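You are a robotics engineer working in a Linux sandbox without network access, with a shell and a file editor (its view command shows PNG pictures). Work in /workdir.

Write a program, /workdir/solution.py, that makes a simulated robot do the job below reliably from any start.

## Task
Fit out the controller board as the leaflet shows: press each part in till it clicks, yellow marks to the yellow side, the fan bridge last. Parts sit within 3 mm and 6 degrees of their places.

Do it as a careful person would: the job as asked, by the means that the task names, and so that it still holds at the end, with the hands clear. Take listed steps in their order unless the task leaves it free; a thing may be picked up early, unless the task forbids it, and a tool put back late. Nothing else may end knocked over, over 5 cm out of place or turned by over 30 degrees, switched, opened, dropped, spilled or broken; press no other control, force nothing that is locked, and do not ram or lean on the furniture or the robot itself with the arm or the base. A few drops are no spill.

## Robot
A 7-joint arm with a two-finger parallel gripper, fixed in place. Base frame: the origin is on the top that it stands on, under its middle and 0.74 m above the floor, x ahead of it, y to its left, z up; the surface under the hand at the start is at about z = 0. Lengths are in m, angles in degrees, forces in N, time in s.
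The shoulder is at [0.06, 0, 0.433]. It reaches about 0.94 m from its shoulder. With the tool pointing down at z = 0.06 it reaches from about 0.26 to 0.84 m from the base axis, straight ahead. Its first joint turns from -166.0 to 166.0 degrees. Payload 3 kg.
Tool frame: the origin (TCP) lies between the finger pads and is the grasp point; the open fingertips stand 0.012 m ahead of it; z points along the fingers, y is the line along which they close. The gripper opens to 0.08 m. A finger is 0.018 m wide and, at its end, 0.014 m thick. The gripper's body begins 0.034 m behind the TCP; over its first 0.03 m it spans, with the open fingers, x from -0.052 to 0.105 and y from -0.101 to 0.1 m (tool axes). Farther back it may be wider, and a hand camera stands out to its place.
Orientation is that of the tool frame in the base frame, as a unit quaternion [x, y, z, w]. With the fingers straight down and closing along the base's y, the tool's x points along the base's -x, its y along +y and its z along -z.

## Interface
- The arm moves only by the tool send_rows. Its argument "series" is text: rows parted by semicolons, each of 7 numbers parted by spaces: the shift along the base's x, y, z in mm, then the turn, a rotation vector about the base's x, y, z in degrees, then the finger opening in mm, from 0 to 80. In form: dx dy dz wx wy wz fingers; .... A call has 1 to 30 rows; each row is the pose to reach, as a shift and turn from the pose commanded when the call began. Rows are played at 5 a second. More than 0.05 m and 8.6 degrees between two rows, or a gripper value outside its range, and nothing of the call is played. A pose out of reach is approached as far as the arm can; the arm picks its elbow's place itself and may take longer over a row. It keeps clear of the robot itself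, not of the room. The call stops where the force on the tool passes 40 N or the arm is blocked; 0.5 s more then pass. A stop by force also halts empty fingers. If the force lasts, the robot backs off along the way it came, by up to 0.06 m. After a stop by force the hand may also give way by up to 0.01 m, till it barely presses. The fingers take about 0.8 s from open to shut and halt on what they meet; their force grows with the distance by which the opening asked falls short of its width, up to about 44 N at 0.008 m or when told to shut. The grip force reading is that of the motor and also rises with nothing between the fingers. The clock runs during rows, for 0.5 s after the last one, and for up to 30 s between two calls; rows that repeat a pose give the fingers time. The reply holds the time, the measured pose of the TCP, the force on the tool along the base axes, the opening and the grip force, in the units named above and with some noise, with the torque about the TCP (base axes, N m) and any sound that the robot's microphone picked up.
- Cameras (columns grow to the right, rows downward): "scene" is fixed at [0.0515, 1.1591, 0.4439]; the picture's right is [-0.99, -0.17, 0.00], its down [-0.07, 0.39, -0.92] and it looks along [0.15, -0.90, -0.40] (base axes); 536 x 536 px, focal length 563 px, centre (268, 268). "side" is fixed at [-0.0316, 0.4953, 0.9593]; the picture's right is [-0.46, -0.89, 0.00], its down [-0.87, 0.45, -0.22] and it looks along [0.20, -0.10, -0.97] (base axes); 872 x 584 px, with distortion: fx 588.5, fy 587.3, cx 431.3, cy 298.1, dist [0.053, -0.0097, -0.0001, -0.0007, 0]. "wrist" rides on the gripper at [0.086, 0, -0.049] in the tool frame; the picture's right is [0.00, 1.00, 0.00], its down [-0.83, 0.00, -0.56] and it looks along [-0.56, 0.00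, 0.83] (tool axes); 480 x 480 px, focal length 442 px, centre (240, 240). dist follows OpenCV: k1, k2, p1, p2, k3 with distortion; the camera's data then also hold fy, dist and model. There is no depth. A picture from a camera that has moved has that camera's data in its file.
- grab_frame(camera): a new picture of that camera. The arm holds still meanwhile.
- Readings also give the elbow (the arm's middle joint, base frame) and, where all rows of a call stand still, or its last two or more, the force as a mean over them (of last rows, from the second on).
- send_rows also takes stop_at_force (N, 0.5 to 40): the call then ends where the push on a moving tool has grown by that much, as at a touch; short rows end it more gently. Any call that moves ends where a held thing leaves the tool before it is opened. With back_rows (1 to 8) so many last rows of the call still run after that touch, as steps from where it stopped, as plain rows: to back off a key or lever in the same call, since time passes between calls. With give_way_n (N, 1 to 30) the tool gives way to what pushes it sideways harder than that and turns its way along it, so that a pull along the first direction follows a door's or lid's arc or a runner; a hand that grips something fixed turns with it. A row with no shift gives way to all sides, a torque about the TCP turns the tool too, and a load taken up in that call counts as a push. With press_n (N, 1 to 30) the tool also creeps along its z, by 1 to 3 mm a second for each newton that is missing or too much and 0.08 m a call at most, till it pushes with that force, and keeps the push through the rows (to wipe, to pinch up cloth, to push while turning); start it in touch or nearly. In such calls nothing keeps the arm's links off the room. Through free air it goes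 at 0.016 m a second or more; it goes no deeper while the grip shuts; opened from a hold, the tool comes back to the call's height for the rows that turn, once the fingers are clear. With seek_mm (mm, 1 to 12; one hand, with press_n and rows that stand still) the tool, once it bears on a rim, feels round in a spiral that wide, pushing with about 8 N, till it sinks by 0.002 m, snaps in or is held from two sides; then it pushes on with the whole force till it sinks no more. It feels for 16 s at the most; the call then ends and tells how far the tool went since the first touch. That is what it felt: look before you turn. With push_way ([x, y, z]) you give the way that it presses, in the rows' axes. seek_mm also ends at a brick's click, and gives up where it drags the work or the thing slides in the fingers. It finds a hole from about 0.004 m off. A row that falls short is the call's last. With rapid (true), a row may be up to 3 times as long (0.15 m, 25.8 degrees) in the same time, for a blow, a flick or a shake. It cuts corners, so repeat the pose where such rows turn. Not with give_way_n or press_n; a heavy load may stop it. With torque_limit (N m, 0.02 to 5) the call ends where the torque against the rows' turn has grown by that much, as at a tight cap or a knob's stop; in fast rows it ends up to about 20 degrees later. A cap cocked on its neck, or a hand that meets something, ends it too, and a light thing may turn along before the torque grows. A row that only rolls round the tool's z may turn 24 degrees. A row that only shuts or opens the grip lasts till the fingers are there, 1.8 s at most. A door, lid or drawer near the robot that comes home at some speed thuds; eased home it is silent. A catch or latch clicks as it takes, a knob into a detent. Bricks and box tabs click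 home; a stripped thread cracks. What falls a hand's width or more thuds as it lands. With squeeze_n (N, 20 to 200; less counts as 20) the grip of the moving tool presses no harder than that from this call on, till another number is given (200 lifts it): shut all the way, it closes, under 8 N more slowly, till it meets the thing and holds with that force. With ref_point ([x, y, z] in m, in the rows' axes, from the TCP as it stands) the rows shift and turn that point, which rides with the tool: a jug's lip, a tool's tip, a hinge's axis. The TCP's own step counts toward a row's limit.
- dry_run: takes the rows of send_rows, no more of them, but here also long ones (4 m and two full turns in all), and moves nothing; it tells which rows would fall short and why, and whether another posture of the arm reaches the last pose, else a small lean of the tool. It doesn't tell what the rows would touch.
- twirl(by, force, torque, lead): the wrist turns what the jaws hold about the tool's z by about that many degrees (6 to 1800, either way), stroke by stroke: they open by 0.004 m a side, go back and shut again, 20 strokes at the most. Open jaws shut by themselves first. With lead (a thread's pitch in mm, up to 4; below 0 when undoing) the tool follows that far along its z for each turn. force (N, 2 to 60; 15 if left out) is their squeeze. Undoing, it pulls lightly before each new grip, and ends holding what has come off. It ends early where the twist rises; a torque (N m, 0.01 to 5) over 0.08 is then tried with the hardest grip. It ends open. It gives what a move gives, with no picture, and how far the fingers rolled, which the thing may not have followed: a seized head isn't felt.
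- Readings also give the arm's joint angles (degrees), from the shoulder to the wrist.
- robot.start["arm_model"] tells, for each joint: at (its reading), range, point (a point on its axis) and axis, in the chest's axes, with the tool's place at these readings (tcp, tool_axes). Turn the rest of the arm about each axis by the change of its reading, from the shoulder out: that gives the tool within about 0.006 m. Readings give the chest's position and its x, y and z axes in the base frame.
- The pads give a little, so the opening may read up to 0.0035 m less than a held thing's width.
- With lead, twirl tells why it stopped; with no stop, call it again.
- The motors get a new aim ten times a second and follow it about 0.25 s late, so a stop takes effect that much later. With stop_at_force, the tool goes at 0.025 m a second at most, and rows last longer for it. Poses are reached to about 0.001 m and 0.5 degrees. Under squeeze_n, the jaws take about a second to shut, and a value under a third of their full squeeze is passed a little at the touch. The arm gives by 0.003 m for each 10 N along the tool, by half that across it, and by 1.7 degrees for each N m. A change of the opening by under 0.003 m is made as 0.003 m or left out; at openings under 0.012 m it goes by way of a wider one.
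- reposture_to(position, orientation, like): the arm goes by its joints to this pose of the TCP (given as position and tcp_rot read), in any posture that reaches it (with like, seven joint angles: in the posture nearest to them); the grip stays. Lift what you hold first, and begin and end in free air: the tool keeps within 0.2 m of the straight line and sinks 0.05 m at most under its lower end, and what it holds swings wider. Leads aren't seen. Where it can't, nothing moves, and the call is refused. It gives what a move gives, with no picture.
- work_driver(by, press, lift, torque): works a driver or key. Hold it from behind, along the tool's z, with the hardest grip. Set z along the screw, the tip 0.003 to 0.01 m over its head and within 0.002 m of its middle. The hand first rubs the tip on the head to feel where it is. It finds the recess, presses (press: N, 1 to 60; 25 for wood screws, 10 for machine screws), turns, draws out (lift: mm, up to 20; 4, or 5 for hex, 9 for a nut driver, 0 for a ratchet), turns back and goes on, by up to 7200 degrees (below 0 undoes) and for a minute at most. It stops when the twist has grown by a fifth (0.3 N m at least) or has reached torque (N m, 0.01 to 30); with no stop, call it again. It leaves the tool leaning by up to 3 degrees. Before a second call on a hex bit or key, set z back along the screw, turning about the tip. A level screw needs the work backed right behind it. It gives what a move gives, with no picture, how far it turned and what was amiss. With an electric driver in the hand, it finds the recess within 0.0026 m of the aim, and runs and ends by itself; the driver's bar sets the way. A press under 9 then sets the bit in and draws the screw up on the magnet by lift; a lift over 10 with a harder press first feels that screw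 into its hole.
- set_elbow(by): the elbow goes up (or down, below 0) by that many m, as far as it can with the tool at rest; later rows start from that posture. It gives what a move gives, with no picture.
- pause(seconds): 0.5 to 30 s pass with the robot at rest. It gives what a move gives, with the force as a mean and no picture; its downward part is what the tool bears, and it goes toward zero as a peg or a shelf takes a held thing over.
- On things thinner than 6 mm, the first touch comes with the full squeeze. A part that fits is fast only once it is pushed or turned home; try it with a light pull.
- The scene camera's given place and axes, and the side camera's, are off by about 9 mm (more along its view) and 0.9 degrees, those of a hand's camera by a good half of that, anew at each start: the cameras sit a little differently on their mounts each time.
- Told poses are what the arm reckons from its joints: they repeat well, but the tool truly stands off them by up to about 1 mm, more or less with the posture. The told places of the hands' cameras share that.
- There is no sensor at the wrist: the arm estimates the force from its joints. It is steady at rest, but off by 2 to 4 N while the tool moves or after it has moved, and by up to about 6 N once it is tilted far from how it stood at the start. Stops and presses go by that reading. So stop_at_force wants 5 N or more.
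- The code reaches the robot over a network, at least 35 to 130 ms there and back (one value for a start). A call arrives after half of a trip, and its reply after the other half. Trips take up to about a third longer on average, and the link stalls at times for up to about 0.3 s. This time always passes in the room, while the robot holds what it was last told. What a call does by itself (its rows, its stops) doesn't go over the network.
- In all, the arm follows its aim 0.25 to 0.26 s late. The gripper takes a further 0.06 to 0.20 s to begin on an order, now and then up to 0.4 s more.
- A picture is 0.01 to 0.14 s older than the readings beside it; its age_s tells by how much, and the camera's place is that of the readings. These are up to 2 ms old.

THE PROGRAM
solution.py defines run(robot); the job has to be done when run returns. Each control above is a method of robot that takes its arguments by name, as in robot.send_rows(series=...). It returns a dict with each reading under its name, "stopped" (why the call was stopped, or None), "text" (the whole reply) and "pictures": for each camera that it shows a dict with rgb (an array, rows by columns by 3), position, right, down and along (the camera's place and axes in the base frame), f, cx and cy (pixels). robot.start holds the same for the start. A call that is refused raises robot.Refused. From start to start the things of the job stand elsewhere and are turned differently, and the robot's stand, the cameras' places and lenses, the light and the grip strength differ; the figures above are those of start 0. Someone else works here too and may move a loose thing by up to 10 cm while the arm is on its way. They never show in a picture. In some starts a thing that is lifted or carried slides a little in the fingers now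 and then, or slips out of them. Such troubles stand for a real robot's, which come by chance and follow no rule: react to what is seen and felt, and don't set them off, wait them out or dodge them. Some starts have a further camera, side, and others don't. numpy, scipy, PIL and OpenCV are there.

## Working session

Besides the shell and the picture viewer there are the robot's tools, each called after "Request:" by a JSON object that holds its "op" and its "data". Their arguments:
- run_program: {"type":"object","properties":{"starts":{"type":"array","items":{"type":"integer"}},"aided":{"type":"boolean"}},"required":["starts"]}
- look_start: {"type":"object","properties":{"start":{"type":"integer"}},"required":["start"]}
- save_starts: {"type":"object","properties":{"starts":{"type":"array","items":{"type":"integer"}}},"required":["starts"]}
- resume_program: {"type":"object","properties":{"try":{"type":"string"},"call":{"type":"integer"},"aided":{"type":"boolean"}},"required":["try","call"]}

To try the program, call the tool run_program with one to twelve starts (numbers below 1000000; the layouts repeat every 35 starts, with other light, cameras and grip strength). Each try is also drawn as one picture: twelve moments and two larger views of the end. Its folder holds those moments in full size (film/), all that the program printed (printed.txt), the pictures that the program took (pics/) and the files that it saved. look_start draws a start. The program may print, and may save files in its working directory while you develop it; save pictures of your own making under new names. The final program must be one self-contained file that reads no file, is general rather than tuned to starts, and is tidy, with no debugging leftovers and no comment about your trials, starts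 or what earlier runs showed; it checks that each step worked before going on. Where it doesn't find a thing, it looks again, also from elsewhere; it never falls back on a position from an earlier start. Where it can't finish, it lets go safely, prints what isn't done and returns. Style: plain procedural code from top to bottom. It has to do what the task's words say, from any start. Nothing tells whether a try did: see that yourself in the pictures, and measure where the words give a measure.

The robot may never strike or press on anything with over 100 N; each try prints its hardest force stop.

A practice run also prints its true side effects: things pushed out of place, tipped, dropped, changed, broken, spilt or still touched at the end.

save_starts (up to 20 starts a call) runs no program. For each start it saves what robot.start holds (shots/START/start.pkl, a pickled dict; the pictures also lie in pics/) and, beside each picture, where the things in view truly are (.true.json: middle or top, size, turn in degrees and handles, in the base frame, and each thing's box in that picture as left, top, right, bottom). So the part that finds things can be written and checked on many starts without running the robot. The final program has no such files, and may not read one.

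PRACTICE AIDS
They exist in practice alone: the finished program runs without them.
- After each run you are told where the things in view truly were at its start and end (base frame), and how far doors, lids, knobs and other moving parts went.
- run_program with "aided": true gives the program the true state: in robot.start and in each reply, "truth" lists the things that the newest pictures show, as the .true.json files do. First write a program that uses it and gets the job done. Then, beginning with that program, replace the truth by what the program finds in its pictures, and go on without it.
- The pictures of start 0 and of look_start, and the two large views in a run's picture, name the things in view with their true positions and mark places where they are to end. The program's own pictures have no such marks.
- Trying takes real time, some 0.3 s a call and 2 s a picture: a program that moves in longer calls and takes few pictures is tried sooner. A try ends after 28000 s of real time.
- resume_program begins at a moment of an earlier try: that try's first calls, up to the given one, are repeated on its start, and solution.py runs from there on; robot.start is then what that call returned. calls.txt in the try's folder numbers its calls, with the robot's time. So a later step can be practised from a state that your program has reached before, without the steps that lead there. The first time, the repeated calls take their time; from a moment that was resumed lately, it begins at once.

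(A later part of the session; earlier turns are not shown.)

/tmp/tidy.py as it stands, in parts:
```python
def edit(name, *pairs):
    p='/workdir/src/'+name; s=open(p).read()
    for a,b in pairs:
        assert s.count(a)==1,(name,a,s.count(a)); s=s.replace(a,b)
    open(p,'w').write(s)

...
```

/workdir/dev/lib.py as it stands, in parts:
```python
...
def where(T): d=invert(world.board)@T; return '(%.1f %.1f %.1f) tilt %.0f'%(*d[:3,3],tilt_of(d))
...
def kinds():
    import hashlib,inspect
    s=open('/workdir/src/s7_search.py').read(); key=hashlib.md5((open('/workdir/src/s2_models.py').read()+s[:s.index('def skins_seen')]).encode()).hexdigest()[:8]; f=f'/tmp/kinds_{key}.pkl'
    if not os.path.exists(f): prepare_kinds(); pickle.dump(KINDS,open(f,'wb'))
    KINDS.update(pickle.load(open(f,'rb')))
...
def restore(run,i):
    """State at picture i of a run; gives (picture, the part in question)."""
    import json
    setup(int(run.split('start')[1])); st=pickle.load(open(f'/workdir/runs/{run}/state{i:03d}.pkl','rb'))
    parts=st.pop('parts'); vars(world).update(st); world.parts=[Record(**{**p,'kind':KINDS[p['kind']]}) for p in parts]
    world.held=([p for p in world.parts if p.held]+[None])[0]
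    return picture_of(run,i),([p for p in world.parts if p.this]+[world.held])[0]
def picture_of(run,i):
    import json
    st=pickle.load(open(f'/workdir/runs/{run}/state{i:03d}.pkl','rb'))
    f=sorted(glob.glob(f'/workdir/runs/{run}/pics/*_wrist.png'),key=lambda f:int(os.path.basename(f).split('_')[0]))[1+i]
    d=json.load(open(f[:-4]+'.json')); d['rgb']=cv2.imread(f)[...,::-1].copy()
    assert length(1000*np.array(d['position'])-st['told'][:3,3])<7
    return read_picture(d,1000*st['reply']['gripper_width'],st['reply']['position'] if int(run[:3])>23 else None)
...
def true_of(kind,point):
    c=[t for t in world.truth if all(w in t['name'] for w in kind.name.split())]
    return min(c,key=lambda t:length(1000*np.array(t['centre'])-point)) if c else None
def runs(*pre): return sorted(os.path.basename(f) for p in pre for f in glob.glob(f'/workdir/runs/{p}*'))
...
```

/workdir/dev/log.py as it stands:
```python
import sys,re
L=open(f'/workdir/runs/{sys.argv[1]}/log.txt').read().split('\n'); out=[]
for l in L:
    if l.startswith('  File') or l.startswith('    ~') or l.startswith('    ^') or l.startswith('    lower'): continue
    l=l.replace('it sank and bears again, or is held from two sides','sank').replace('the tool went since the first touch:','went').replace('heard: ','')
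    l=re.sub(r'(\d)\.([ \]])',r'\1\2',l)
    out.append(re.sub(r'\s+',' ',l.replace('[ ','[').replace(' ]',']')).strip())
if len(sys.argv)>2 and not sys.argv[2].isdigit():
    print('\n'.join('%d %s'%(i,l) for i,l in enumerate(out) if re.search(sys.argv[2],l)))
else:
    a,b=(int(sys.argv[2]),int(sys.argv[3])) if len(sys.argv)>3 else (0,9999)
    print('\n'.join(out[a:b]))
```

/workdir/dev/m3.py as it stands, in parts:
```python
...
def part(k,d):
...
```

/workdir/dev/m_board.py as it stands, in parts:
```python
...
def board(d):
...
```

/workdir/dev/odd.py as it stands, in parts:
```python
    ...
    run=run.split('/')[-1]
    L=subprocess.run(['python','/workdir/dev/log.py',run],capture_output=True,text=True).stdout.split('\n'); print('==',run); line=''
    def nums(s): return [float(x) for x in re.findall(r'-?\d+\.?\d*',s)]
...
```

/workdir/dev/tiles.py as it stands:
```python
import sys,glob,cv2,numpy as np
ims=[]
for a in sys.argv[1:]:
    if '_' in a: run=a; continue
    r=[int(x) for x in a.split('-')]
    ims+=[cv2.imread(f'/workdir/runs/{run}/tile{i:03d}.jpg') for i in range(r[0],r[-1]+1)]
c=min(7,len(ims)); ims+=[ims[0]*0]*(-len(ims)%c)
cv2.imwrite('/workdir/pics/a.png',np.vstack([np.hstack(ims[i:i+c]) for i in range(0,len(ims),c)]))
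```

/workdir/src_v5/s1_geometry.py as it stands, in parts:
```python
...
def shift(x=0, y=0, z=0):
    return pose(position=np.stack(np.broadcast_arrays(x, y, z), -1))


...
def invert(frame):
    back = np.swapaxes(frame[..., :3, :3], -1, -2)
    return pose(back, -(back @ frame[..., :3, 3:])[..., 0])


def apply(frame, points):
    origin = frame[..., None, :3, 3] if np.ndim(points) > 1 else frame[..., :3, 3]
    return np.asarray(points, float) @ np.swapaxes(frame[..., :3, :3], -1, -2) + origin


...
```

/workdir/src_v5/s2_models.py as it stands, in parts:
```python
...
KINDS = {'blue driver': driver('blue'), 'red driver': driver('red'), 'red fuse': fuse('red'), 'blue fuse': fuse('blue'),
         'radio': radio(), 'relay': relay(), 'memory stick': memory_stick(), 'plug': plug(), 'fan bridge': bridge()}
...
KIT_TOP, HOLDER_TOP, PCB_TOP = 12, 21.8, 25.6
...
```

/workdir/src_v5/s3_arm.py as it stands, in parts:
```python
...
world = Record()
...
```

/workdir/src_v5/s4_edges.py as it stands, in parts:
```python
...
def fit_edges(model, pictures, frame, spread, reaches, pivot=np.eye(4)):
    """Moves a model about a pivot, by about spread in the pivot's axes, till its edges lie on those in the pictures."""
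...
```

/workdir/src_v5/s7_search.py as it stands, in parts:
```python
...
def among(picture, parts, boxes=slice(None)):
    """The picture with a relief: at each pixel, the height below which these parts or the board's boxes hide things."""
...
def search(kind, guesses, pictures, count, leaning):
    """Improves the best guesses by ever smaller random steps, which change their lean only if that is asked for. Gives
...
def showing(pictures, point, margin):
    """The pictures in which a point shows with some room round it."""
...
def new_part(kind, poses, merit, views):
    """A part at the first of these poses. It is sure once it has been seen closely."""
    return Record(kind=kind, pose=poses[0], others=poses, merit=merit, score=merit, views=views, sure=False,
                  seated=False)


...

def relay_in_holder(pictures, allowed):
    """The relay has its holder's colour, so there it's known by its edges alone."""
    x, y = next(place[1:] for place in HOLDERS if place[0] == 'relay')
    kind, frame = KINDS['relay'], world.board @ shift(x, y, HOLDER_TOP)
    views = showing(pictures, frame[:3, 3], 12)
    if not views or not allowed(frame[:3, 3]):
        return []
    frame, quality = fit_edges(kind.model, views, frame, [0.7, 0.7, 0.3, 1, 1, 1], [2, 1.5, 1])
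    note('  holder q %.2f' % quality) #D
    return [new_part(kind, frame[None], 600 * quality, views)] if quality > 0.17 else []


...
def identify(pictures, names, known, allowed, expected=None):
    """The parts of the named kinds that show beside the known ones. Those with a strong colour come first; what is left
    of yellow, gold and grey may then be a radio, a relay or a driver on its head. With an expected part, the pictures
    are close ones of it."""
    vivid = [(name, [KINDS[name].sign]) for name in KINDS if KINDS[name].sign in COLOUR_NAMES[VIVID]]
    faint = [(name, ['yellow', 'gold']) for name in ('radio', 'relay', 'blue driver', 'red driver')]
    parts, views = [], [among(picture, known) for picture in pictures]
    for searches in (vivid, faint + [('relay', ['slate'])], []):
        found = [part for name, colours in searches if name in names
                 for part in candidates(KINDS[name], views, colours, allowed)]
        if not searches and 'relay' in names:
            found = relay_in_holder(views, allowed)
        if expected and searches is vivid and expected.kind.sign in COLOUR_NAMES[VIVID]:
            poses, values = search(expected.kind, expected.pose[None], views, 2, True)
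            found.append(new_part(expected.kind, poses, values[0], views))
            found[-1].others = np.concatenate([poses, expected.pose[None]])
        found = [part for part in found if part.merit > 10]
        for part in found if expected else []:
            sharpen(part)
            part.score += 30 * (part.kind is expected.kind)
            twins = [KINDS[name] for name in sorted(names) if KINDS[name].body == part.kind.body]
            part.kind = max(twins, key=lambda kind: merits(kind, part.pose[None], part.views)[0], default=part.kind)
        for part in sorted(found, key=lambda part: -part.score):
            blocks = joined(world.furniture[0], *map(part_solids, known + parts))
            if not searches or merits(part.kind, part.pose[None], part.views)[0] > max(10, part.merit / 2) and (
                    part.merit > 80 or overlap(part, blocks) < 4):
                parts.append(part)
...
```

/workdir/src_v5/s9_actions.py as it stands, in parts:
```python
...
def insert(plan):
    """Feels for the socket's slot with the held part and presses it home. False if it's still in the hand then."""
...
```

```bash
cd /workdir; cat src/s4*.py src/s5*.py src/s6*.py
```

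```text
# ---------------------------------------------------------------------------------------------- fitting models to edges

def project(picture, points):
    return points[..., :2] / np.maximum(points[..., 2:], 1) * picture.focal + picture.centre


def camera_of(picture):
    return picture.told @ world.camera_error


def seen_from(picture, frame):
    return invert(camera_of(picture)) @ frame


def paint(image, picture, boxes, value):
    """Fills the outlines of boxes, given by their corners in the camera's frame."""
    for corners in boxes:
        ahead, behind = corners[corners[:, 2] > 10], corners[corners[:, 2] <= 10]
        if len(ahead):
            share = (ahead[:, None, 2:] - 10) / (ahead[:, None, 2:] - behind[:, 2:])
            cut = (ahead[:, None] + share * (behind - ahead[:, None])).reshape(-1, 3)
            outline = cv2.convexHull(np.round(project(picture, np.vstack([ahead, cut])) * 4).astype(np.int32))
            cv2.fillConvexPoly(image, outline, value, shift=2)


def visible_edges(model, picture, frame):
    """The edge points that should show in the picture: their numbers, pixels and normals."""
    points = apply(frame, model.edges)
    pixels = project(picture, points)
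    column, row = np.clip(pixels, 0, len(picture.hidden) - 1).astype(int).T
    free = (points[:, 2] > 30) & (picture.hidden[row, column] == 0)
    if picture.relief is not None:
        free &= apply(camera_of(picture), points)[:, 2] > picture.relief[row, column]
    index = np.nonzero(free)[0]
    points, pixels = points[index], pixels[index]
    tangents = project(picture, points + 0.1 * model.ways[index] @ frame[:3, :3].T) - pixels
    normals = tangents[:, ::-1] * [1, -1] / (length(tangents)[:, None] + 1e-9)
    sides = [np.c_[(pixels + side * normals - picture.centre) / picture.focal, np.ones(len(index))] @ frame[:3, :3]
             for side in (-0.7, 0.7)]
    depths, boxes, faces = np.stack([cast(model, invert(frame)[:3, 3], rays) for rays in sides], 1)
    colours = np.where(boxes < 0, -1, model.colours[boxes.astype(int)])
    differ = (colours[0] != colours[1]) | (faces[0] != faces[1]) | (abs(depths[0] - depths[1]) > 2)
    shown = (boxes == model.owners[index]).any(0) & (abs(depths.min(0) - points[:, 2]) < 1.4) & differ
    return index[shown], pixels[shown], normals[shown]


def match_edges(model, picture, frame, reach):
    """Looks across each of the model's edges, about reach pixels far, for the edge in the picture."""
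    index, pixels, normals = visible_edges(model, picture, frame)
    if not len(index):
        return Record(picture=picture, points=np.zeros((0, 3)), pixels=pixels, normals=normals, weights=np.zeros(0))
    steps = np.arange(-np.ceil(2.5 * reach) - 1.5, np.ceil(2.5 * reach) + 1.6, 0.5)
    samples = (pixels[:, None] + steps[:, None] * normals[:, None]).astype(np.float32)
    profile = cv2.remap(picture.image, samples, None, cv2.INTER_LINEAR, borderMode=cv2.BORDER_REPLICATE)
    slope = length(profile[:, 2:] - profile[:, :-2])
    strength = (slope / (slope + 0.06 * length(profile[:, 1:-1]) + 5))[:, 1:-1] ** 2
    peaks = (slope[:, 1:-1] >= slope[:, 2:]) & (slope[:, 1:-1] > slope[:, :-2])
    merit = peaks * strength * np.exp(-0.5 * (steps[2:-2] / reach) ** 2)
    each, best = np.arange(len(index)), merit.argmax(1)
    before, top, after = (slope[each, best + i] for i in range(3))
    offsets = steps[best + 2] + np.clip(0.25 * (before - after) / np.minimum(before - 2 * top + after, -1e-6), -1, 1)
    return Record(picture=picture, points=model.edges[index], pixels=pixels + offsets[:, None] * normals,
                  normals=normals, weights=strength[each, best] * (merit.max(1) > 0.01))


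def solve(matches, frames_of, values, spread, reach):
    """One robust least-squares step. frames_of(values) gives the model's pose in each camera, and the values are
    expected within spread of zero. Returns the values and a quality from 0 to about 0.5."""
    def misses(trial):
        return np.concatenate([((project(m.picture, apply(frame, m.points)) - m.pixels) * m.normals).sum(1)
                               for m, frame in zip(matches, frames_of(trial))])

    weights, miss = np.concatenate([m.weights for m in matches]), misses(values)
    slopes = np.stack([(misses(values + 1e-3 * unit) - miss) / 1e-3 for unit in np.eye(len(values))], 1)
    prior, step = np.asarray(spread, float) ** -2, np.zeros(len(values))
    for _ in range(4):
        trust = weights / (1 + ((miss + slopes @ step) / (0.6 * reach)) ** 2) ** 2 / reach
        step = -np.linalg.solve(slopes.T @ (trust[:, None] * slopes) + np.diag(prior),
                                slopes.T @ (trust * miss) + prior * values)
    return values + step, (weights * np.exp(-((miss + slopes @ step) / 1.0) ** 2)).sum() / (len(weights) + 10)


def fit_edges(model, pictures, frame, spread, reaches, pivot=np.eye(4)):
    """Moves a model about a pivot, by about spread in the pivot's axes, till its edges lie on those in the pictures."""
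    seen, back = [seen_from(picture, frame @ pivot) for picture in pictures], invert(pivot)

    def frames_of(trial):
        return np.array(seen) @ (nudge(trial) @ back)

    values, quality = np.zeros(6), 0
    for reach in reaches:
        matches = [match_edges(model, picture, at, reach) for picture, at in zip(pictures, frames_of(values))]
        values, quality = solve(matches, frames_of, values, spread, reach)
    return frame @ pivot @ nudge(values) @ back, quality


def gradients(picture):
    return [cv2.Sobel(picture.image, cv2.CV_32F, *order, scale=0.125) for order in ((1, 0), (0, 1))]


def edge_field(picture):
    """How strongly, and which way, the colour changes at each pixel. Times edge_weights: how well an edge fits."""
    across, down = gradients(picture)
    field = np.dstack([(across * across).sum(2), (across * down).sum(2), (down * down).sum(2)])
    field /= (field[..., 0] + field[..., 2] + (0.06 * length(picture.image) + 5) ** 2)[..., None]
    return cv2.GaussianBlur(field, (0, 0), 1.2) * (picture.hidden == 0)[..., None]


def edge_weights(normals):
    x, y = normals.T
    return np.c_[x * x - y * y, 4 * x * y, y * y - x * x]


def slide_onto_edges(model, picture, frame, radius):
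    """Slides a model across the picture, by up to radius pixels, to where its edges agree best with those seen."""
    field = np.pad(edge_field(picture), ((radius, radius), (radius, radius), (0, 0)))
    seen, size = seen_from(picture, frame), 2 * radius + 1
    _, pixels, normals = visible_edges(model, picture, seen)
    merit = np.zeros((size, size))
    for (column, row), weights in zip(np.round(pixels).astype(int), edge_weights(normals)):
        merit += field[row:row + size, column:column + size] @ weights
    row, column = np.degrees((np.array(np.unravel_index(merit.argmax(), merit.shape)) - radius) / picture.focal)
    return camera_of(picture) @ spin(-row, column) @ seen


# ----------------------------------------------------------------------------------- taking pictures, finding the board

BOARD = make_model(board_boxes(), 2.5)


def plain_picture(shot):
    axes = Rotation.from_matrix(np.array([shot['right'], shot['down'], shot['along']]).T).as_matrix()
    return Record(told=pose(axes, 1000 * np.array(shot['position'])), focal=shot['f'],
                  centre=np.array([shot['cx'], shot['cy']]) - 0.5, hidden=np.zeros(shot['rgb'].shape[:2], np.uint8),
                  image=cv2.GaussianBlur(shot['rgb'].astype(np.float32), (0, 0), 0.7), evidence=None, relief=None)


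def read_picture(shot):
    """A picture of the hand's camera, with the tool's pose, and with the fingers and the border marked as hidden."""
    picture = plain_picture(shot)
    picture.tool = pose(picture.told[:3, :3] @ CAMERA[:3, :3].T, tool_now()[:3, 3])
    picture.told = picture.tool @ CAMERA
    paint(picture.hidden, picture, apply(seen_from(picture, picture.tool), box_corners(fingers(opening_now()))), 1)
    picture.hidden = cv2.dilate(picture.hidden, np.ones((9, 9)), borderValue=1)
    return picture


def take_picture():
    return read_picture(world.robot.grab_frame(camera='wrist')['pictures']['wrist'])


def look_at(point, distances, taken=(), apart=30, tilts=(34, 17, 0, 50), headings=np.arange(0, 360, 20), slant=1.0):
    """A picture of a point from a pose that is quickly reached, looks down steeply (as far as slant asks for that) and
    looks in another direction than the pictures already taken. None if there is no such pose."""
    distance, tilt, heading = grid(distances, tilts, headings)
    poses = pose(position=point) @ tool_pose(heading, tilt) @ pose(CAMERA[:3, :3]) @ shift(z=-distance) @ invert(CAMERA)
    sight = (poses @ CAMERA)[:, :3, 2]
    behind_stand = clearance(pose(frame_along(-sight), point), solids([(-12, 12, -12, 12, 0, 300)]), STAND) < 0
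    cost = 3 * slant * abs(tilt - tilts[0]) + 2 * abs(distance - distances[0]) + 200 * behind_stand
    for picture in taken:
        cost = cost + 12 * np.maximum(0, apart - np.degrees(np.arccos(np.clip(sight @ picture.told[:3, 2], -1, 1))))
    clear = clearance(poses, hand(80), obstacles(), 12) >= 12
    poses, cost = poses[clear], cost[clear]
    able, joints = reachable(poses)
    cost = cost + abs(joints - joints_now()).max(1, initial=0) + 2 * np.maximum(0, abs(joints[:, 2]) - 15)
    for index in np.nonzero(able)[0][np.argsort(cost[able])][:9:2]:
        if travel(poses[index], 80):
            return take_picture()
    return None


def on_level(picture, pixels, height):
    """Where the rays through these pixels meet a level plane."""
    camera = camera_of(picture)
    rays = np.c_[(pixels - picture.centre) / picture.focal, np.ones(len(pixels))] @ camera[:3, :3].T
    return camera[:3, 3] + rays * (height - camera[2, 3]) / np.minimum(rays[:, 2:], -0.05)


def green_patches(picture):
    """Large green patches as they would lie at the controller's height: middle, heading and sizes, largest first."""
    red, green, blue = np.moveaxis(cv2.blur(picture.image, (3, 3)) + 8, 2, 0)
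    mask = ((green > 1.2 * red) & (green > 1.03 * blue)).astype(np.uint8)
    outlines = cv2.findContours(cv2.morphologyEx(mask, cv2.MORPH_CLOSE, np.ones((5, 5))), cv2.RETR_EXTERNAL,
                                cv2.CHAIN_APPROX_SIMPLE)[0]
    patches = []
    for outline in sorted(outlines, key=cv2.contourArea, reverse=True)[:4]:
        middle, size, heading = cv2.minAreaRect(on_level(picture, outline[:, 0], PCB_TOP)[:, :2].astype(np.float32))
        if min(size) > 30 and 250 < length(middle) < 900:
            patches.append(Record(middle=np.r_[middle, 0], heading=heading + 90 * (size[1] > size[0]),
                                  misfit=abs(max(size) - 204) + abs(min(size) - 126)))
    return sorted(patches, key=lambda patch: patch.misfit)


def board_in(picture, guess, radius=24):
    """The board's pose as this one picture shows it, and the quality of the fit."""
    guess = slide_onto_edges(BOARD, picture, guess, radius)
    return fit_edges(BOARD, [picture], guess, [6, 6, 6, 1, 1, 1.5], [4, 3, 2, 1.5, 1])


def find_board():
    """Looks down from high up, first where the scene camera shows green and then ever farther to both sides, till the
    controller is recognised. Gives that picture."""
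    scene = plain_picture(world.robot.grab_frame(camera='scene')['pictures']['scene'])
    bearings = np.degrees(np.arctan2(*tool_now()[1::-1, 3])) + np.array([0, 35, -35, 70, -70])
    radius, bearing = grid((480, 620), bearings[abs(bearings) < 110])
    points = [patch.middle for patch in green_patches(scene)[:1]] + list((spin(z=bearing) @ shift(radius))[:, :3, 3])
    move(shift(z=max(0, 340 - tool_now()[2, 3])) @ tool_now())
    for point in points:
        picture = look_at(point, (480,), tilts=(34, 25), slant=5)
        for _ in range(3):
            patches = green_patches(picture) if picture else []
            if not patches:
                break
            if patches[0].misfit < 25:
                fits = [board_in(picture, pose(turn([0, 0, patches[0].heading + way]), patches[0].middle), 10)
                        for way in (0, 180)]
                frame, quality = max(fits, key=lambda fit: fit[1])
                if quality > 0.25:
                    world.board = frame
                    return picture
            if length((patches[0].middle - picture.told[:3, 3])[:2]) < 30:
                break
            picture = look_at(patches[0].middle, (480,), tilts=(34, 25), slant=5)
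    return None


def calibrate(picture, matches):
    """Adds a picture of the board to those matched so far, and finds from them all how the camera really sits on the
    hand and where the board lies."""
    frame, quality = board_in(picture, world.board)
    if quality < 0.2:
        return
    matches.append(match_edges(BOARD, picture, seen_from(picture, frame), 1))
    level = pose(turn([0, 0, turn_vector(world.board)[2]]), world.board[:3, 3] * [1, 1, 0])

    def frames_of(trial):
        return [invert(match.picture.told @ nudge(trial)) @ level @ nudge(trial[6:]) for match in matches]

    values = np.r_[world.camera_error[:3, 3], turn_vector(world.camera_error), np.zeros(6)]
    for reach in (40, 20, 8, 3, 1.5, 1):
        values, _ = solve(matches, frames_of, values, [6, 6, 6, 0.6, 0.6, 0.6, 20, 20, 0.3, 0.05, 0.05, 3], reach)
    world.camera_error, world.board = nudge(values), level @ nudge(values[6:])


def board_solids():
    limits = [item.limits for item in board_boxes() if item.colour not in ('black', 'yellow', 'label')]
    return solids(limits, world.board)


def leaflet_solids(foot, half_width):
    return solids([(-half_width, half_width, 0, 200, 0, 285)], foot @ spin(-19))


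def overview(aside=0):
    """Overlapping pictures of the kit and the table round it, from its nearer end on."""
    points = apply(world.board, [(x + aside, 20 - 2 * aside, 0) for x in (-330, -200, -70, 60, 190, 300)])
    if length(points[-1] - tool_now()[:3, 3]) < length(points[0] - tool_now()[:3, 3]):
        points = points[::-1]
    headings = turn_vector(world.board)[2] + np.array([0, 90, 180, 270, 20, 70, 110, 160, 200, 250, 290, 340])
    pictures = [look_at(point, (400, 360, 320), tilts=(34, 22, 46, 10), headings=headings, slant=3) for point in points]
    return [picture for picture in pictures if picture]


def learn_scene():
    """Finds the board and calibrates the camera on it. Gives the pictures of the overview, or None."""
    matches, picture = [], find_board()
    if not picture:
        return None
    calibrate(picture, matches)
    unseen_room = solids([(620, 2000, 50, 2000, 0, 2000)], world.board)
    world.furniture = [board_solids(), leaflet_solids(world.board @ shift(y=150), 320), unseen_room]
    pictures, close = overview(), []
    for _ in range(3):
        picture = look_at(apply(world.board, (0, 0, PCB_TOP)), (210,), close, 55, tilts=(0,))
        close += [picture] if picture else []
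    for picture in pictures + close:
        calibrate(picture, matches)
    world.furniture[0] = board_solids()
    return pictures if len(matches) > 3 else None


# -------------------------------------------------------------------------------------------------- evidence of colours

EDGE = COLOUR_NAMES.index('paper') + 1
VIVID = slice(COLOUR_NAMES.index('yellow'))
GREYS = slice(COLOUR_NAMES.index('white'), EDGE)
UNDER_STAND = solids([(-208, 151, -146, 226, 0, 60)])


def expected_colours(picture):
    """The colour that each pixel would have without the loose parts."""
    labels = np.full(picture.hidden.shape, COLOUR_NAMES.index('table'), np.uint8)
    for corners, colour in zip(apply(seen_from(picture, world.board), BOARD.corners), BOARD.colours):
        paint(labels, picture, [corners], int(colour))
    return labels


def is_ground(labels):
    return (labels == COLOUR_NAMES.index('kit')) | (labels == COLOUR_NAMES.index('table'))


def learn_white(pictures):
    """Takes the kit's beige, as this camera shows it in this light, as the measure for all colours."""
    kit = [picture.image[(expected_colours(picture) == COLOUR_NAMES.index('kit')) & (picture.hidden == 0)]
           for picture in pictures]
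    world.white = np.median(np.vstack(kit), 0).astype(np.float32)


def colour_likelihoods(picture, labels):
    """The log likelihood of each colour at each pixel, with soft shadows evened out."""
    logs = np.log(picture.image / world.white + 0.06)
    red, blue, light = logs[..., 0] - logs[..., 1], logs[..., 2] - logs[..., 1], logs.mean(2)
    ground = is_ground(labels) & (picture.hidden == 0) & (abs(red + 0.04) < 0.11) & (abs(blue - 0.07) < 0.14)
    shade = np.zeros_like(light)
    for tolerance in (0.8, 0.4, 0.25):
        weights = (ground & (abs(light - shade) < tolerance)).astype(np.float32)
        total, count = (cv2.blur(cv2.blur(values, (99, 99)), (99, 99)) for values in (weights * light, weights))
        shade = (total + 0.01 * total.sum() / (count.sum() + 1)) / (count + 0.01)
    maps = []
    for red_0, blue_0, red_1, blue_1, scatter, mean, spread in COLOURS.values():
        way_red, way_blue = red_1 - red_0, blue_1 - blue_0
        span = (way_red ** 2 + way_blue ** 2) ** 0.5
        share = np.clip(((red - red_0) * way_red + (blue - blue_0) * way_blue) / span ** 2, 0, 1)
        miss = ((red - red_0 - share * way_red) ** 2 + (blue - blue_0 - share * way_blue) ** 2) / scatter ** 2
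        miss += ((light - shade - mean) / spread) ** 2
        maps.append(-4 * np.log1p(miss / 6) - float(np.log(scatter * (2.5 * scatter + span) * spread)))
    return np.array(maps)


def evidence_of(picture):
    """For each colour of the parts, how much better than the empty scene it explains each pixel (-50 to 50). One more
    layer tells of edges that the empty scene doesn't have."""
    if picture.evidence is None:
        labels, shadow = expected_colours(picture), np.zeros_like(picture.hidden)
        for mask, boxes in ((picture.hidden, (STAND[0], STAND[1] + 2)), (shadow, UNDER_STAND)):
            paint(mask, picture, apply(invert(camera_of(picture)), box_corners(boxes)), 1)
        maps = colour_likelihoods(picture, labels)
        empty, near = maps.max(0) - 2.5, np.ones((5, 5))
        for colour in np.unique(labels):
            region = cv2.dilate((labels == colour).astype(np.uint8), near)
            empty = np.where(region, np.maximum(empty, maps[colour]), empty)
        evidence = np.clip(20 * (maps[:EDGE] - empty), -50, 50)
        evidence[VIVID] = [cv2.erode(layer, np.ones((3, 3))) for layer in evidence[VIVID]]
        plain = is_ground(labels) & (cv2.dilate(labels, near) == cv2.erode(labels, near))
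        evidence[GREYS] = np.where(plain, evidence[GREYS], np.minimum(evidence[GREYS], 0))
        across, down = gradients(picture)
        slope = (across ** 2 + down ** 2).sum(2)
        slope = cv2.GaussianBlur(slope / (slope + (0.025 * length(picture.image) + 2) ** 2), (0, 0), 0.8)
        picture.evidence = (np.concatenate([evidence, [(70 * slope - 20) * np.where(plain, 1, 0.3)]])
                            * (picture.hidden == 0)).astype(np.int8)
        picture.evidence[VIVID.stop:, shadow > 0] = 0
    return picture.evidence


def layer_at(picture, layer, points):
    """The values of a picture's layer at points of the base frame; zero where they are out of view."""
    pixels = project(picture, apply(invert(camera_of(picture)), points))
    column, row = np.moveaxis(np.clip(pixels + 0.5, 0, len(layer) - 1).astype(int), -1, 0)
    return layer[row, column] * (picture.hidden[row, column] == 0)


def find_leaflet(pictures):
    """The middle of the leaflet's foot: paper shows just above that line, and none before or beside it."""
    along = np.arange(-200, 201, 20)
    points = [(x, y, max(0, 2.9 * y), np.sign(y)) for x in along for y in (-14, -4, 1.5, 3)]
    points += [(side * x, y, 2.9 * y, -1) for side in (-1, 1) for x in (220, 240, 270) for y in (1, 6)]
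    points = np.array(points)
    paper = [np.clip(evidence_of(picture)[COLOUR_NAMES.index('paper')], -15, 30) for picture in pictures]
    foot = world.board @ shift(y=195)
    for size in (1, 0.25):
        x, y, heading = size * np.array(grid(np.arange(-200, 201, 40), np.arange(-75, 76, 5), np.arange(-18, 19, 2)))
        feet = foot @ shift(x, y) @ spin(z=heading)
        values = sum(layer_at(picture, layer, apply(feet, points[:, :3])) @ points[:, 3]
                     for picture, layer in zip(pictures, paper))
        foot = feet[(values - 0.3 * abs(x) * size).argmax()]
    return foot if values.max() > 600 else None


def cloth_solids(pictures):
    """Low boxes wherever the pictures agree on something large and blue."""
    x, y = grid(np.arange(-640, 641, 20), np.arange(-300, 301, 20))
    votes, points = np.zeros(len(x)), apply(world.board, np.c_[x, y, np.full(len(x), 15)])
    for picture in pictures:
        blue = (evidence_of(picture)[COLOUR_NAMES.index('blue')] > 10).astype(np.uint8)
        votes += layer_at(picture, 3.0 * cv2.morphologyEx(blue, cv2.MORPH_OPEN, np.ones((30, 30))) - 2, points)
    return solids([(u - 10, u + 10, v - 10, v + 10, 0, 32) for u, v in zip(x[votes > 0], y[votes > 0])], world.board)
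```

```bash
cd /workdir; python dev/log.py 040_start42 143 180 | cut -c1-200; python dev/tiles.py 040_start42 64-80; for r in runs/03[5-9]_* runs/040_*; do n=$(grep -c "in the way relay" $r/log.txt); m=$(grep -c "no plan for relay" $r/log.txt); [ "$n$m" != "00" ] && echo $r $n $m; done
```

```text
pressed to 1.1 clicks 1
holder q 0.22
seen relay (154.9 7.0 21.6) tilt 0 merit 165.0 0.23 [p68 t64]
seen relay (155.0 4.7 21.6) tilt 0 merit 4.0 0.23 [p68 t66]
! no plan for relay (155.0 4.7 21.6) tilt 0 in the way relay [p68 t68]
holder q 0.21
seen relay (154.7 7.0 21.6) tilt 0 merit 165.0 0.23 [p70 t68]
seen relay (154.9 4.5 21.6) tilt 0 merit 4.0 0.21 [p70 t70]
plan relay stand w25 o35 c5.2 pick +21 place +21 at (210.0 82.0 19.2) tilt 0 t=791 [p70 t72]
check moved [-0 3.7 -1.2] 0.0 [-8 -24 -27 20 -38] [0.01 0 0 0.12 0.05] [p71 t72]
holder q 0.18
seen relay (155.0 6.7 21.6) tilt 0 merit 159.0 0.23 [p73 t73]
seen relay (155.1 4.4 21.6) tilt 0 merit 4.0 0.2 [p73 t75]
plan relay stand w25 o35 c5.2 pick -15 place -15 at (210.0 82.0 19.2) tilt 0 t=831 [p73 t77]
check moved [0 0 0] 0.0 [ 9 2 -0 6 -28] [0.02 0.05 0.05 0.01 0.04] [p74 t77]
holder q 0.19
seen relay (154.9 5.4 21.6) tilt 0 merit 27.0 0.19 [p76 t78]
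plan relay seat w23 o33 c3.5 pick -0 place +0 at (18.0 -10.0 34.6) tilt 0 t=879 [p76 t80]
check moved [0.3 -0.4 -0.1] 0.0 [230 230 113 41 87] [0.25 0.25 0.17 0.12 0.15] [p77 t80]
grip 22.6 of 23.0 room 9.6 off [-0.1 0 -0.2]
in hand [-0.2 -0.2 -0.2] [0 0.3 0] q 0.24 [p78 t81]
board [-0.6 -0.3 -0.2] [-0 0.2 0.2] q 0.26
> in row 10: sank went [-0.0002, 0.0005, -0.0052] | snap [0 -0 1]
sought to [-0.1 -0.4 0.8] of 7.2 clicks 1 width 22.6
> in row 10: the force on the tool changed by as much as was asked [2 2 2]
touch at 1.1
> in row 10: the force on the tool changed by as much as was asked [2 1 6]
pressed to 0.8 clicks 1
seen memory stick (262.3 -25.5 21.6) tilt 0 merit 196.0 0.24 [p80 t83]
plan memory stick seat w8 o18 c31.2 pick +63 place +63 at (52.0 -48.0 34.6) tilt 0 t=936 [p80 t85]
check moved [0 -0 0] 1.0 [343 343 240 219 199] [0.28 0.28 0.24 0.21 0.22] [p81 t85]
grip 7.4 of 8.0 room 27.7 off [0.3 0 -0.3]
in hand [-0 0.3 -0] [-0.1 -0.1 0] q 0.16 [p82 t86]
board [0.4 0.3 -0.4] [0 -0 -0.1] q 0.39
> in row 10: sank went [0.001, 0.0003, -0.0082] | snap [3 1 1]
sought to [-0.2 -0.7 -0.8] of 8.0 clicks 1 width 7.4
> in row 8: the force on the tool changed by as much as was asked [2 -0 2]
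runs/038_start99 1 0
runs/040_start42 1 1
runs/040_start61 0 1
runs/040_start64 1 0
```

View /workdir/pics/a.png

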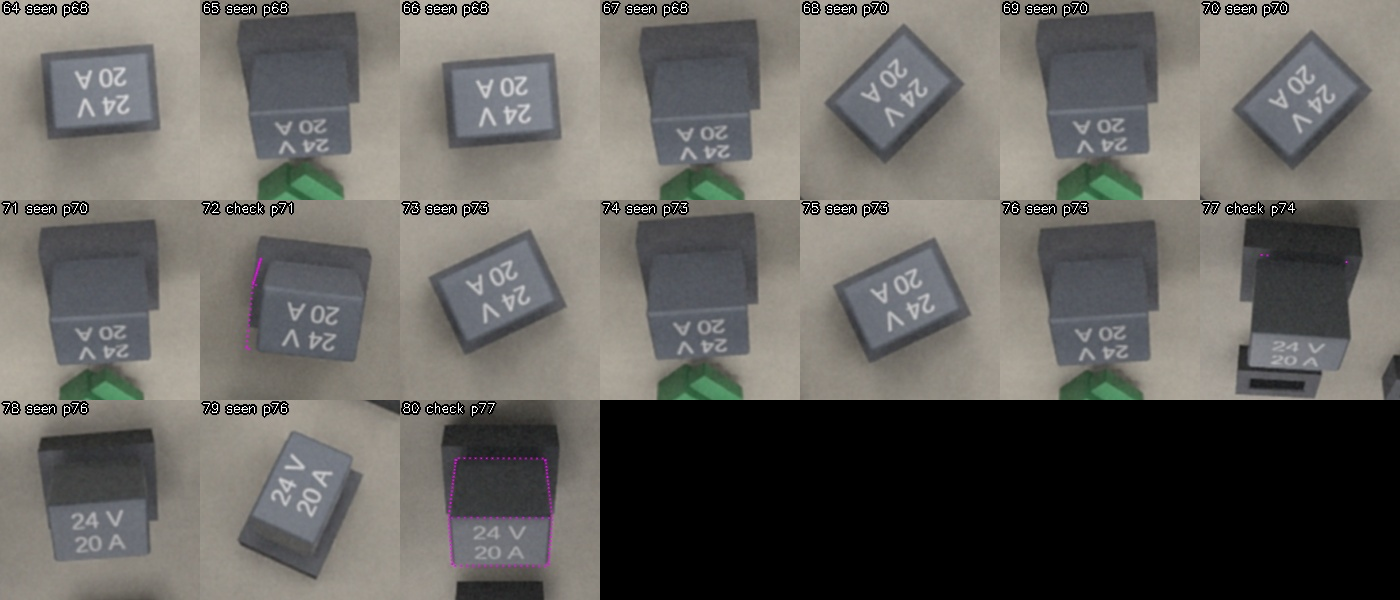

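```bash
cd /workdir; cat dev/t32.py; cat dev/lib.py; sed -n 1,25p /tmp/tidy.py
```

```text
from lib import *
kinds()
run=sys.argv[1]
for i in map(int,sys.argv[2:]):
    p,_=restore(run,i); q=picture_of(run,i-1)
    st=pickle.load(open(f'/workdir/runs/{run}/state{i:03d}.pkl','rb'))
    part=min([x for x in world.parts if not x.seated],key=lambda x:length(project(p,apply(invert(camera_of(p)),middle_of(x)))-240))
    print(i,part.kind.name); recognise([q,p],part)
import glob,pickle,re,sys,time,os
for _f in sorted(glob.glob('/workdir/src/s*.py')): exec(compile(open(_f).read(),_f,'exec'))
from io_ import load,dataset
def note(*a): print(*a)
def keep(*a): pass
TRACKED=[0,0]
_rp=read_picture
def read_picture(shot,opening,position=None):
    axes=np.array([shot['right'],shot['down'],shot['along']]).T; keep_=world.reply
    if position is None: position=(pose(axes,1000*np.array(shot['position']))@invert(CAMERA))[:3,3]/1000
    world.reply=dict(position=position,tcp_rot=[0,1,0,0],gripper_width=opening/1000); p=_rp(shot); world.reply=keep_; return p
def where(T): d=invert(world.board)@T; return '(%.1f %.1f %.1f) tilt %.0f'%(*d[:3,3],tilt_of(d))
import vis0
np.set_printoptions(precision=2,suppress=True,linewidth=200)
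def truth(layout):
    blk=open('/workdir/all.txt').read().split('--- ')[1+layout%35].split('\n')[1:]; out=[]
    for l in blk:
        m=re.match(r'\s*(.*?) (\[.*?\]) (\[.*?\]) (\S+) (\S+) (\[.*?\])',l)
        if m: out.append(Record(name=m[1],p=1000*np.array(eval(m[2])),yaw=float(m[4]),tilt=float(m[5]),kind=([k for k in KINDS if all(w in m[1] for w in k.split())]+[None])[0]))
    return out
def setup(n):
    connect(Record(start=pickle.load(open(f'/workdir/shots/{n%35}/start.pkl','rb'))))
def survey_set(run):
    n=int(run.split('start')[1]); setup(n); s=pickle.load(open(f'/workdir/runs/{run}/scene.pkl','rb'))
    world.camera_error,world.board=s['error'],s['board']; P=[read_picture(v,80) for v in load(run)]
    world.furniture=[board_solids()]
    return [p for p in P if any(abs(p.told-t)[:3,:3].max()<0.003 and abs(p.told-t).max()<7 for t in s['told'])],truth(n),P
def bgr(p,g=0.7): return (255*(np.clip(p.image,0,255)[...,::-1]/255.)**g).astype(np.uint8).copy()
def draw(im,p,model,T,col=(255,0,255),sc=1,o=(0,0)):
    for q in visible_edges(model,p,seen_from(p,T))[1]: cv2.circle(im,tuple(np.round(((q-o+0.5)*sc-0.5)*16).astype(int)),10,col,-1,cv2.LINE_AA,4)
def crop(p,model,T,mm=24,size=200,pt=None,edges=True):
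    c=apply(seen_from(p,T),(model.low.min(0)+model.high.max(0))/2 if pt is None else pt); half=mm*p.focal/max(c[2],30); o=project(p,c)-half; sc=size/2/half
    im=cv2.warpAffine(bgr(p),np.float32([[sc,0,(0.5-o[0])*sc-0.5],[0,sc,(0.5-o[1])*sc-0.5]]),(size,size),flags=cv2.INTER_CUBIC)
    if edges: draw(im,p,model,T,sc=sc,o=o)
    return im
def text(im,s,y=12): cv2.putText(im,s,(2,y),0,0.42,(0,0,0),3); cv2.putText(im,s,(2,y),0,0.42,(255,255,255),1); return im
R14=sorted(os.path.basename(f) for f in glob.glob('/workdir/runs/014_*'))
def kinds():
    import hashlib,inspect
    s=open('/workdir/src/s7_search.py').read(); key=hashlib.md5((open('/workdir/src/s2_models.py').read()+s[:s.index('def skins_seen')]).encode()).hexdigest()[:8]; f=f'/tmp/kinds_{key}.pkl'
    if not os.path.exists(f): prepare_kinds(); pickle.dump(KINDS,open(f,'wb'))
    KINDS.update(pickle.load(open(f,'rb')))
def kind_of(name): return KINDS[[k for k in KINDS if all(w in name for w in k.split())][0]]

def restore(run,i):
    """State at picture i of a run; gives (picture, the part in question)."""
    import json
    setup(int(run.split('start')[1])); st=pickle.load(open(f'/workdir/runs/{run}/state{i:03d}.pkl','rb'))
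    parts=st.pop('parts'); vars(world).update(st); world.parts=[Record(**{**p,'kind':KINDS[p['kind']]}) for p in parts]
    world.held=([p for p in world.parts if p.held]+[None])[0]
    return picture_of(run,i),([p for p in world.parts if p.this]+[world.held])[0]
def picture_of(run,i):
    import json
    st=pickle.load(open(f'/workdir/runs/{run}/state{i:03d}.pkl','rb'))
    f=sorted(glob.glob(f'/workdir/runs/{run}/pics/*_wrist.png'),key=lambda f:int(os.path.basename(f).split('_')[0]))[1+i]
    d=json.load(open(f[:-4]+'.json')); d['rgb']=cv2.imread(f)[...,::-1].copy()
    assert length(1000*np.array(d['position'])-st['told'][:3,3])<7
    return read_picture(d,1000*st['reply']['gripper_width'],st['reply']['position'] if int(run[:3])>23 else None)
def sheet(ims,c=7):
    ims=list(ims); c=min(c,len(ims)); ims+=[ims[0]*0]*(-len(ims)%c)
    cv2.imwrite('/workdir/pics/a.png',np.vstack([np.hstack(ims[i:i+c]) for i in range(0,len(ims),c)]))
def states(run,caller=None):
    for f in sorted(glob.glob(f'/workdir/runs/{run}/state*.pkl')):
        st=pickle.load(open(f,'rb'))
        if caller in (None,st['caller']): yield int(f[-7:-4]),st
def true_of(kind,point):
    c=[t for t in world.truth if all(w in t['name'] for w in kind.name.split())]
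    return min(c,key=lambda t:length(1000*np.array(t['centre'])-point)) if c else None
def runs(*pre): return sorted(os.path.basename(f) for p in pre for f in glob.glob(f'/workdir/runs/{p}*'))
def short(kind): return ''.join(w[0] for w in kind.name.split())+kind.name.split()[-1][1]
def edit(name, *pairs):
    p='/workdir/src/'+name; s=open(p).read()
    for a,b in pairs:
        assert s.count(a)==1,(name,a,s.count(a)); s=s.replace(a,b)
    open(p,'w').write(s)

edit('s1_geometry.py',
('''            around = np.nonzero(distances(middle, slice(None))[:, 0] < reach + length(placed[:, :3, 3] - middle).max())[0]
''','''            extent = length(placed[:, :3, 3] - middle).max()
            around = np.nonzero(distances(middle, slice(None))[:, 0] < reach + extent)[0]
'''),
('''            halves = np.broadcast_to(half, (len(index), 3))
            np.minimum.at(gaps, chunk[index], separation(placed[index], halves, obstacles[0][near], obstacles[1][near]))
''','''            halves = np.broadcast_to(half, (len(index), 3))
            apart = separation(placed[index], halves, obstacles[0][near], obstacles[1][near])
            np.minimum.at(gaps, chunk[index], apart)
'''),
('''def apply(frame, points):
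    return np.asarray(points, float) @ np.swapaxes(frame[..., :3, :3], -1, -2) + (
        frame[..., None, :3, 3] if np.ndim(points) > 1 else frame[..., :3, 3])
''','''def apply(frame, points):
    origin = frame[..., None, :3, 3] if np.ndim(points) > 1 else frame[..., :3, 3]
    return np.asarray(points, float) @ np.swapaxes(frame[..., :3, :3], -1, -2) + origin
'''))
```

```bash
cd /workdir; export OMP_NUM_THREADS=1 OPENBLAS_NUM_THREADS=1; cat > dev/t43.py <<'EOF'
from lib import *
kinds()
_note=note
def note(*a): pass
for run in runs(*sys.argv[1:]):
    L=open(f'/workdir/runs/{run}/log.txt').read().split('\n')
    done=set()
    for a,b in zip(L,L[1:]):
        m=re.search(r'\[p(\d+) ',b)
        if a.startswith('  holder q') and m and b.startswith('  seen') and m[1] not in done:
            i=int(m[1]); done.add(m[1])
            try:
                p,_=restore(run,i); q=picture_of(run,i-1)
            except Exception as e: print(run,i,'ERR',e); continue
            frame=world.board@shift(155,5,HOLDER_TOP)
            t=true_of(KINDS['relay'],frame[:3,3]); d=apply(invert(world.board),1000*np.array(t['centre'])).round(1) if t else None
            views=showing([among(x,[]) for x in (q,p)],frame[:3,3],12)
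            if not views: continue
            f,qq=fit_edges(KINDS['relay'].model,views,frame,[0.7,0.7,0.3,1,1,1],[2,1.5,1])
            print(run,i,a.strip(),'| plain q %.2f'%qq,len(views),where(f),'| true',d,t and t['tilt'],'|',[l[7:52] for l in L if l.startswith('  seen relay') and f'[p{i} ' in l])
EOF
cd dev; python t43.py 035 038 040
```

```text
035_start60 19 holder q 0.08 | plain q 0.08 2 (154.5 4.5 21.7) tilt 0 | true [320.2  49.2   8.3] 90 | []
035_start60 36 holder q 0.04 | plain q 0.04 2 (155.5 5.1 21.8) tilt 0 | true [320.2  49.2   8.3] 90 | []
035_start63 74 holder q 0.04 | plain q 0.04 2 (155.0 5.0 21.8) tilt 0 | true [280.5  72.2  20. ] 90 | []
035_start65 76 holder q 0.04 | plain q 0.04 2 (154.6 4.9 21.8) tilt 0 | true [209.5  82.9  19.9] 90 | []
035_start66 19 holder q 0.03 | plain q 0.05 2 (155.1 5.2 21.8) tilt 0 | true [193.3  20.8  30. ] 2 | []
035_start66 93 holder q 0.06 | plain q 0.07 2 (154.9 4.8 21.8) tilt 0 | true [193.3  20.8  29. ] 1 | ['relay (193.8 20.6 19.2) tilt 0 merit 256.0 0.']
035_start66 96 holder q 0.01 | plain q 0.02 2 (155.1 5.1 21.8) tilt 0 | true [156.5  34.9  30.1] 3 | ['relay (165.3 23.3 19.9) tilt 90 merit 405.0 0', 'relay (112.6 17.8 14.6) tilt 90 merit 326.0 0']
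035_start66 111 holder q 0.03 | plain q 0.07 2 (154.8 5.3 21.8) tilt 0 | true [216.6  37.1  48. ] 4 | ['relay (177.9 24.0 17.6) tilt 28 merit 397.0 0']
035_start66 113 holder q 0.02 | plain q 0.06 2 (155.4 5.1 21.7) tilt 0 | true [216.6  37.1  48. ] 4 | ['relay (221.7 34.9 26.6) tilt 87 merit 578.0 0', 'relay (156.4 -26.8 23.9) tilt 55 merit 310.0 ']
035_start66 114 holder q 0.02 | plain q 0.05 2 (155.3 5.2 21.8) tilt 0 | true [216.6  37.1  48. ] 4 | ['relay (159.8 -30.8 21.3) tilt 33 merit 278.0 ']
035_start69 18 holder q 0.04 | plain q 0.04 2 (155.0 4.9 21.8) tilt 0 | true [252.7 -55.3  20. ] 90 | []
035_start89 67 holder q 0.02 | plain q 0.02 2 (154.9 4.9 21.8) tilt 0 | true [284.8  75.8  19.6] 90 | []
035_start90 57 holder q 0.04 | plain q 0.04 2 (154.9 4.8 21.8) tilt 0 | true [156.4 110.8  19.7] 90 | []
035_start90 68 holder q 0.02 | plain q 0.02 2 (155.0 5.0 21.8) tilt 0 | true [156.4 110.8  19.7] 90 | []
038_start241 72 holder q 0.04 | plain q 0.05 2 (155.4 5.1 21.8) tilt 0 | true [193.2  20.8  29.3] 2 | ['relay (192.9 20.0 18.5) tilt 0 merit 214.0 0.']
038_start73 80 holder q 0.06 | plain q 0.06 2 (154.9 5.4 21.8) tilt 0 | true [182.7  11.9  30. ] 0 | ['relay (181.9 12.1 19.2) tilt 0 merit 291.0 0.']
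038_start75 76 holder q 0.03 | plain q 0.03 2 (155.0 5.1 21.8) tilt 0 | true [160.7  56.7  19.6] 90 | ['relay (154.0 53.2 19.4) tilt 90 merit 725.0 0']
038_start81 61 holder q 0.08 | plain q 0.08 2 (154.9 4.0 21.9) tilt 0 | true [179.3  64.8  20. ] 90 | []
038_start86 72 holder q 0.05 | plain q 0.05 2 (155.3 4.9 21.8) tilt 0 | true [194.   34.2  19.5] 90 | ['relay (202.2 35.7 19.3) tilt 90 merit 503.0 0']
038_start92 90 holder q 0.07 | plain q 0.07 2 (154.7 5.0 21.9) tilt 0 | true [186.6  33.5  19.8] 90 | ['relay (179.2 30.3 19.6) tilt 90 merit 531.0 0']
038_start96 71 holder q 0.04 | plain q 0.04 2 (155.1 5.4 21.8) tilt 0 | true [209.5  68.4  19.9] 90 | []
038_start99 26 holder q 0.09 | plain q 0.06 2 (155.2 4.8 21.7) tilt 0 | true [247.2  50.6  20. ] 90 | []
040_start112 73 holder q 0.24 | plain q 0.24 2 (154.7 4.9 21.7) tilt 0 | true [155.    5.7  30. ] 0 | ['relay (154.3 4.7 21.8) tilt 0 merit 10.0 0.25']
040_start38 36 holder q 0.01 | plain q 0.02 2 (155.2 5.0 21.8) tilt 0 | true [182.6  12.2  30.3] 0 | ['relay (182.0 8.6 19.5) tilt 0 merit 88.0 0.07']
040_start38 90 holder q 0.07 | plain q 0.08 2 (155.0 4.4 22.1) tilt 0 | true [182.6  12.2  30.3] 0 | ['relay (181.8 12.2 19.5) tilt 0 merit 303.0 0.']
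040_start41 63 holder q 0.07 | plain q 0.22 2 (155.1 5.0 21.8) tilt 0 | true [155.2   5.1  30.2] 0 | ['relay (154.3 7.7 22.0) tilt 0 merit 148.0 0.2']
040_start42 68 holder q 0.22 | plain q 0.22 2 (154.5 4.7 21.8) tilt 0 | true [155.    4.6  29.8] 0 | ['relay (154.9 7.0 21.6) tilt 0 merit 165.0 0.2', 'relay (155.0 4.7 21.6) tilt 0 merit 4.0 0.23 ']
040_start42 70 holder q 0.21 | plain q 0.21 2 (154.7 4.6 21.8) tilt 0 | true [155.    4.6  29.8] 0 | ['relay (154.7 7.0 21.6) tilt 0 merit 165.0 0.2', 'relay (154.9 4.5 21.6) tilt 0 merit 4.0 0.21 ']
040_start42 73 holder q 0.18 | plain q 0.23 2 (154.9 4.4 21.6) tilt 1 | true [155.    4.6  29.8] 0 | ['relay (155.0 6.7 21.6) tilt 0 merit 159.0 0.2', 'relay (155.1 4.4 21.6) tilt 0 merit 4.0 0.2  ']
040_start42 76 holder q 0.19 | plain q 0.19 2 (154.9 5.3 21.9) tilt 0 | true [155.    4.6  29.8] 0 | ['relay (154.9 5.4 21.6) tilt 0 merit 27.0 0.19']
040_start45 73 holder q 0.05 | plain q 0.05 2 (155.0 5.3 21.8) tilt 0 | true [149.8 -23.6  19.8] 90 | ['relay (145.8 -17.5 19.6) tilt 90 merit 352.0 ']
040_start51 76 holder q 0.05 | plain q 0.05 2 (155.1 4.7 21.8) tilt 0 | true [194.4  33.7  19.8] 90 | ['relay (201.9 35.3 19.6) tilt 90 merit 363.0 0']
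040_start61 37 holder q 0.03 | plain q 0.04 2 (155.2 5.1 21.8) tilt 0 | true [208.8  68.2  19.7] 90 | []
040_start61 71 holder q 0.03 | plain q 0.03 2 (155.1 4.7 21.8) tilt 0 | true [208.8  68.2  19.7] 90 | []
040_start67 18 holder q 0.03 | plain q 0.03 2 (155.0 5.4 21.7) tilt 0 | true [150.9 124.8  17.5] 122 | []
040_start73 82 holder q 0.08 | plain q 0.08 2 (154.8 5.9 21.9) tilt 0 | true [182.7  12.   30.2] 0 | ['relay (181.8 12.0 19.4) tilt 0 merit 304.0 0.']
040_start77 68 holder q 0.22 | plain q 0.22 2 (154.9 5.0 21.9) tilt 0 | true [154.    5.3  29.7] 0 | ['relay (154.5 4.8 21.5) tilt 0 merit 52.0 0.23']
```

```bash
cd /workdir; export OMP_NUM_THREADS=1 OPENBLAS_NUM_THREADS=1; head -5 /tmp/tidy.py > dev/ed.py; cat > /tmp/e1.py <<'EOF'
import sys; sys.path.insert(0,'/workdir/dev')
from ed import edit
edit('s7_search.py',
('''def relay_in_holder(pictures, allowed):
''','''def relay_in_holder(pictures, allowed, close):
'''),
('''    return [new_part(kind, frame[None], 600 * quality, views)] if quality > 0.17 else []
''','''    part = new_part(kind, frame[None], 600 * quality, views)
    part.sure = close and len(views) > 1
    part.says = 'holder', quality.round(2) #D
    return [part] if quality > 0.15 else []
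'''),
('''    for searches in (vivid, faint + [('relay', ['slate'])], []):
''','''    for searches in (vivid, [], faint + [('relay', ['slate'])]):
'''),
('''            found = relay_in_holder(views, allowed)
''','''            found = relay_in_holder(views, allowed, bool(expected))
'''),
('''        for part in found if expected else []:
''','''        for part in found if expected and searches else []:
'''))
EOF
python /tmp/e1.py; cd dev; python t32.py 040_start42 68 70 73 76; python t32.py 040_start41 63; python t32.py 040_start112 73;  python t32.py 040_start77 68; python t32.py 040_start38 36 90; python t32.py 038_start241 72; grep -h "holder q" ../runs/0[34]*/log.txt | awk '{print $3}' | sort | uniq -c | tr '\n' ' '
```

```text
68 relay
  holder q 0.23
  seen relay (154.5 4.7 21.8) tilt 0 holder 0.23 
70 relay
  holder q 0.21
  seen relay (154.7 4.6 21.8) tilt 0 holder 0.21 
73 relay
  holder q 0.23
  seen relay (154.9 4.4 21.6) tilt 1 holder 0.23 
76 relay
  holder q 0.19
  seen relay (154.9 5.3 21.9) tilt 0 holder 0.19 
63 relay
  holder q 0.22
  seen relay (155.1 5.0 21.8) tilt 0 holder 0.22 
73 relay
  holder q 0.24
  seen relay (154.7 4.9 21.7) tilt 0 holder 0.24 
68 relay
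  holder q 0.22
  seen relay (154.9 5.0 21.9) tilt 0 holder 0.22 
36 plug
  holder q 0.02
  seen plug (188.3 42.7 18.7) tilt 90 merit 515.0 0.28 
90 relay
  holder q 0.08
  seen plug (187.5 42.5 18.7) tilt 90 merit 248.0 0.24 
  seen relay (182.0 12.8 19.5) tilt 0 merit 293.0 0.22 
72 relay
  holder q 0.05
  seen relay (192.8 20.0 18.5) tilt 0 merit 209.0 0.24 
      3 0.00       4 0.01       8 0.02       9 0.03      11 0.04       6 0.05       7 0.06       6 0.07       6 0.08       3 0.09       6 0.10       2 0.11       9 0.12       8 0.13       5 0.14       3 0.15       9 0.16       7 0.17       8 0.18       1 0.19       2 0.21       2 0.22       1 0.24       1 0.26       1 0.29       1 0.30       1 0.33       1 0.35 
```

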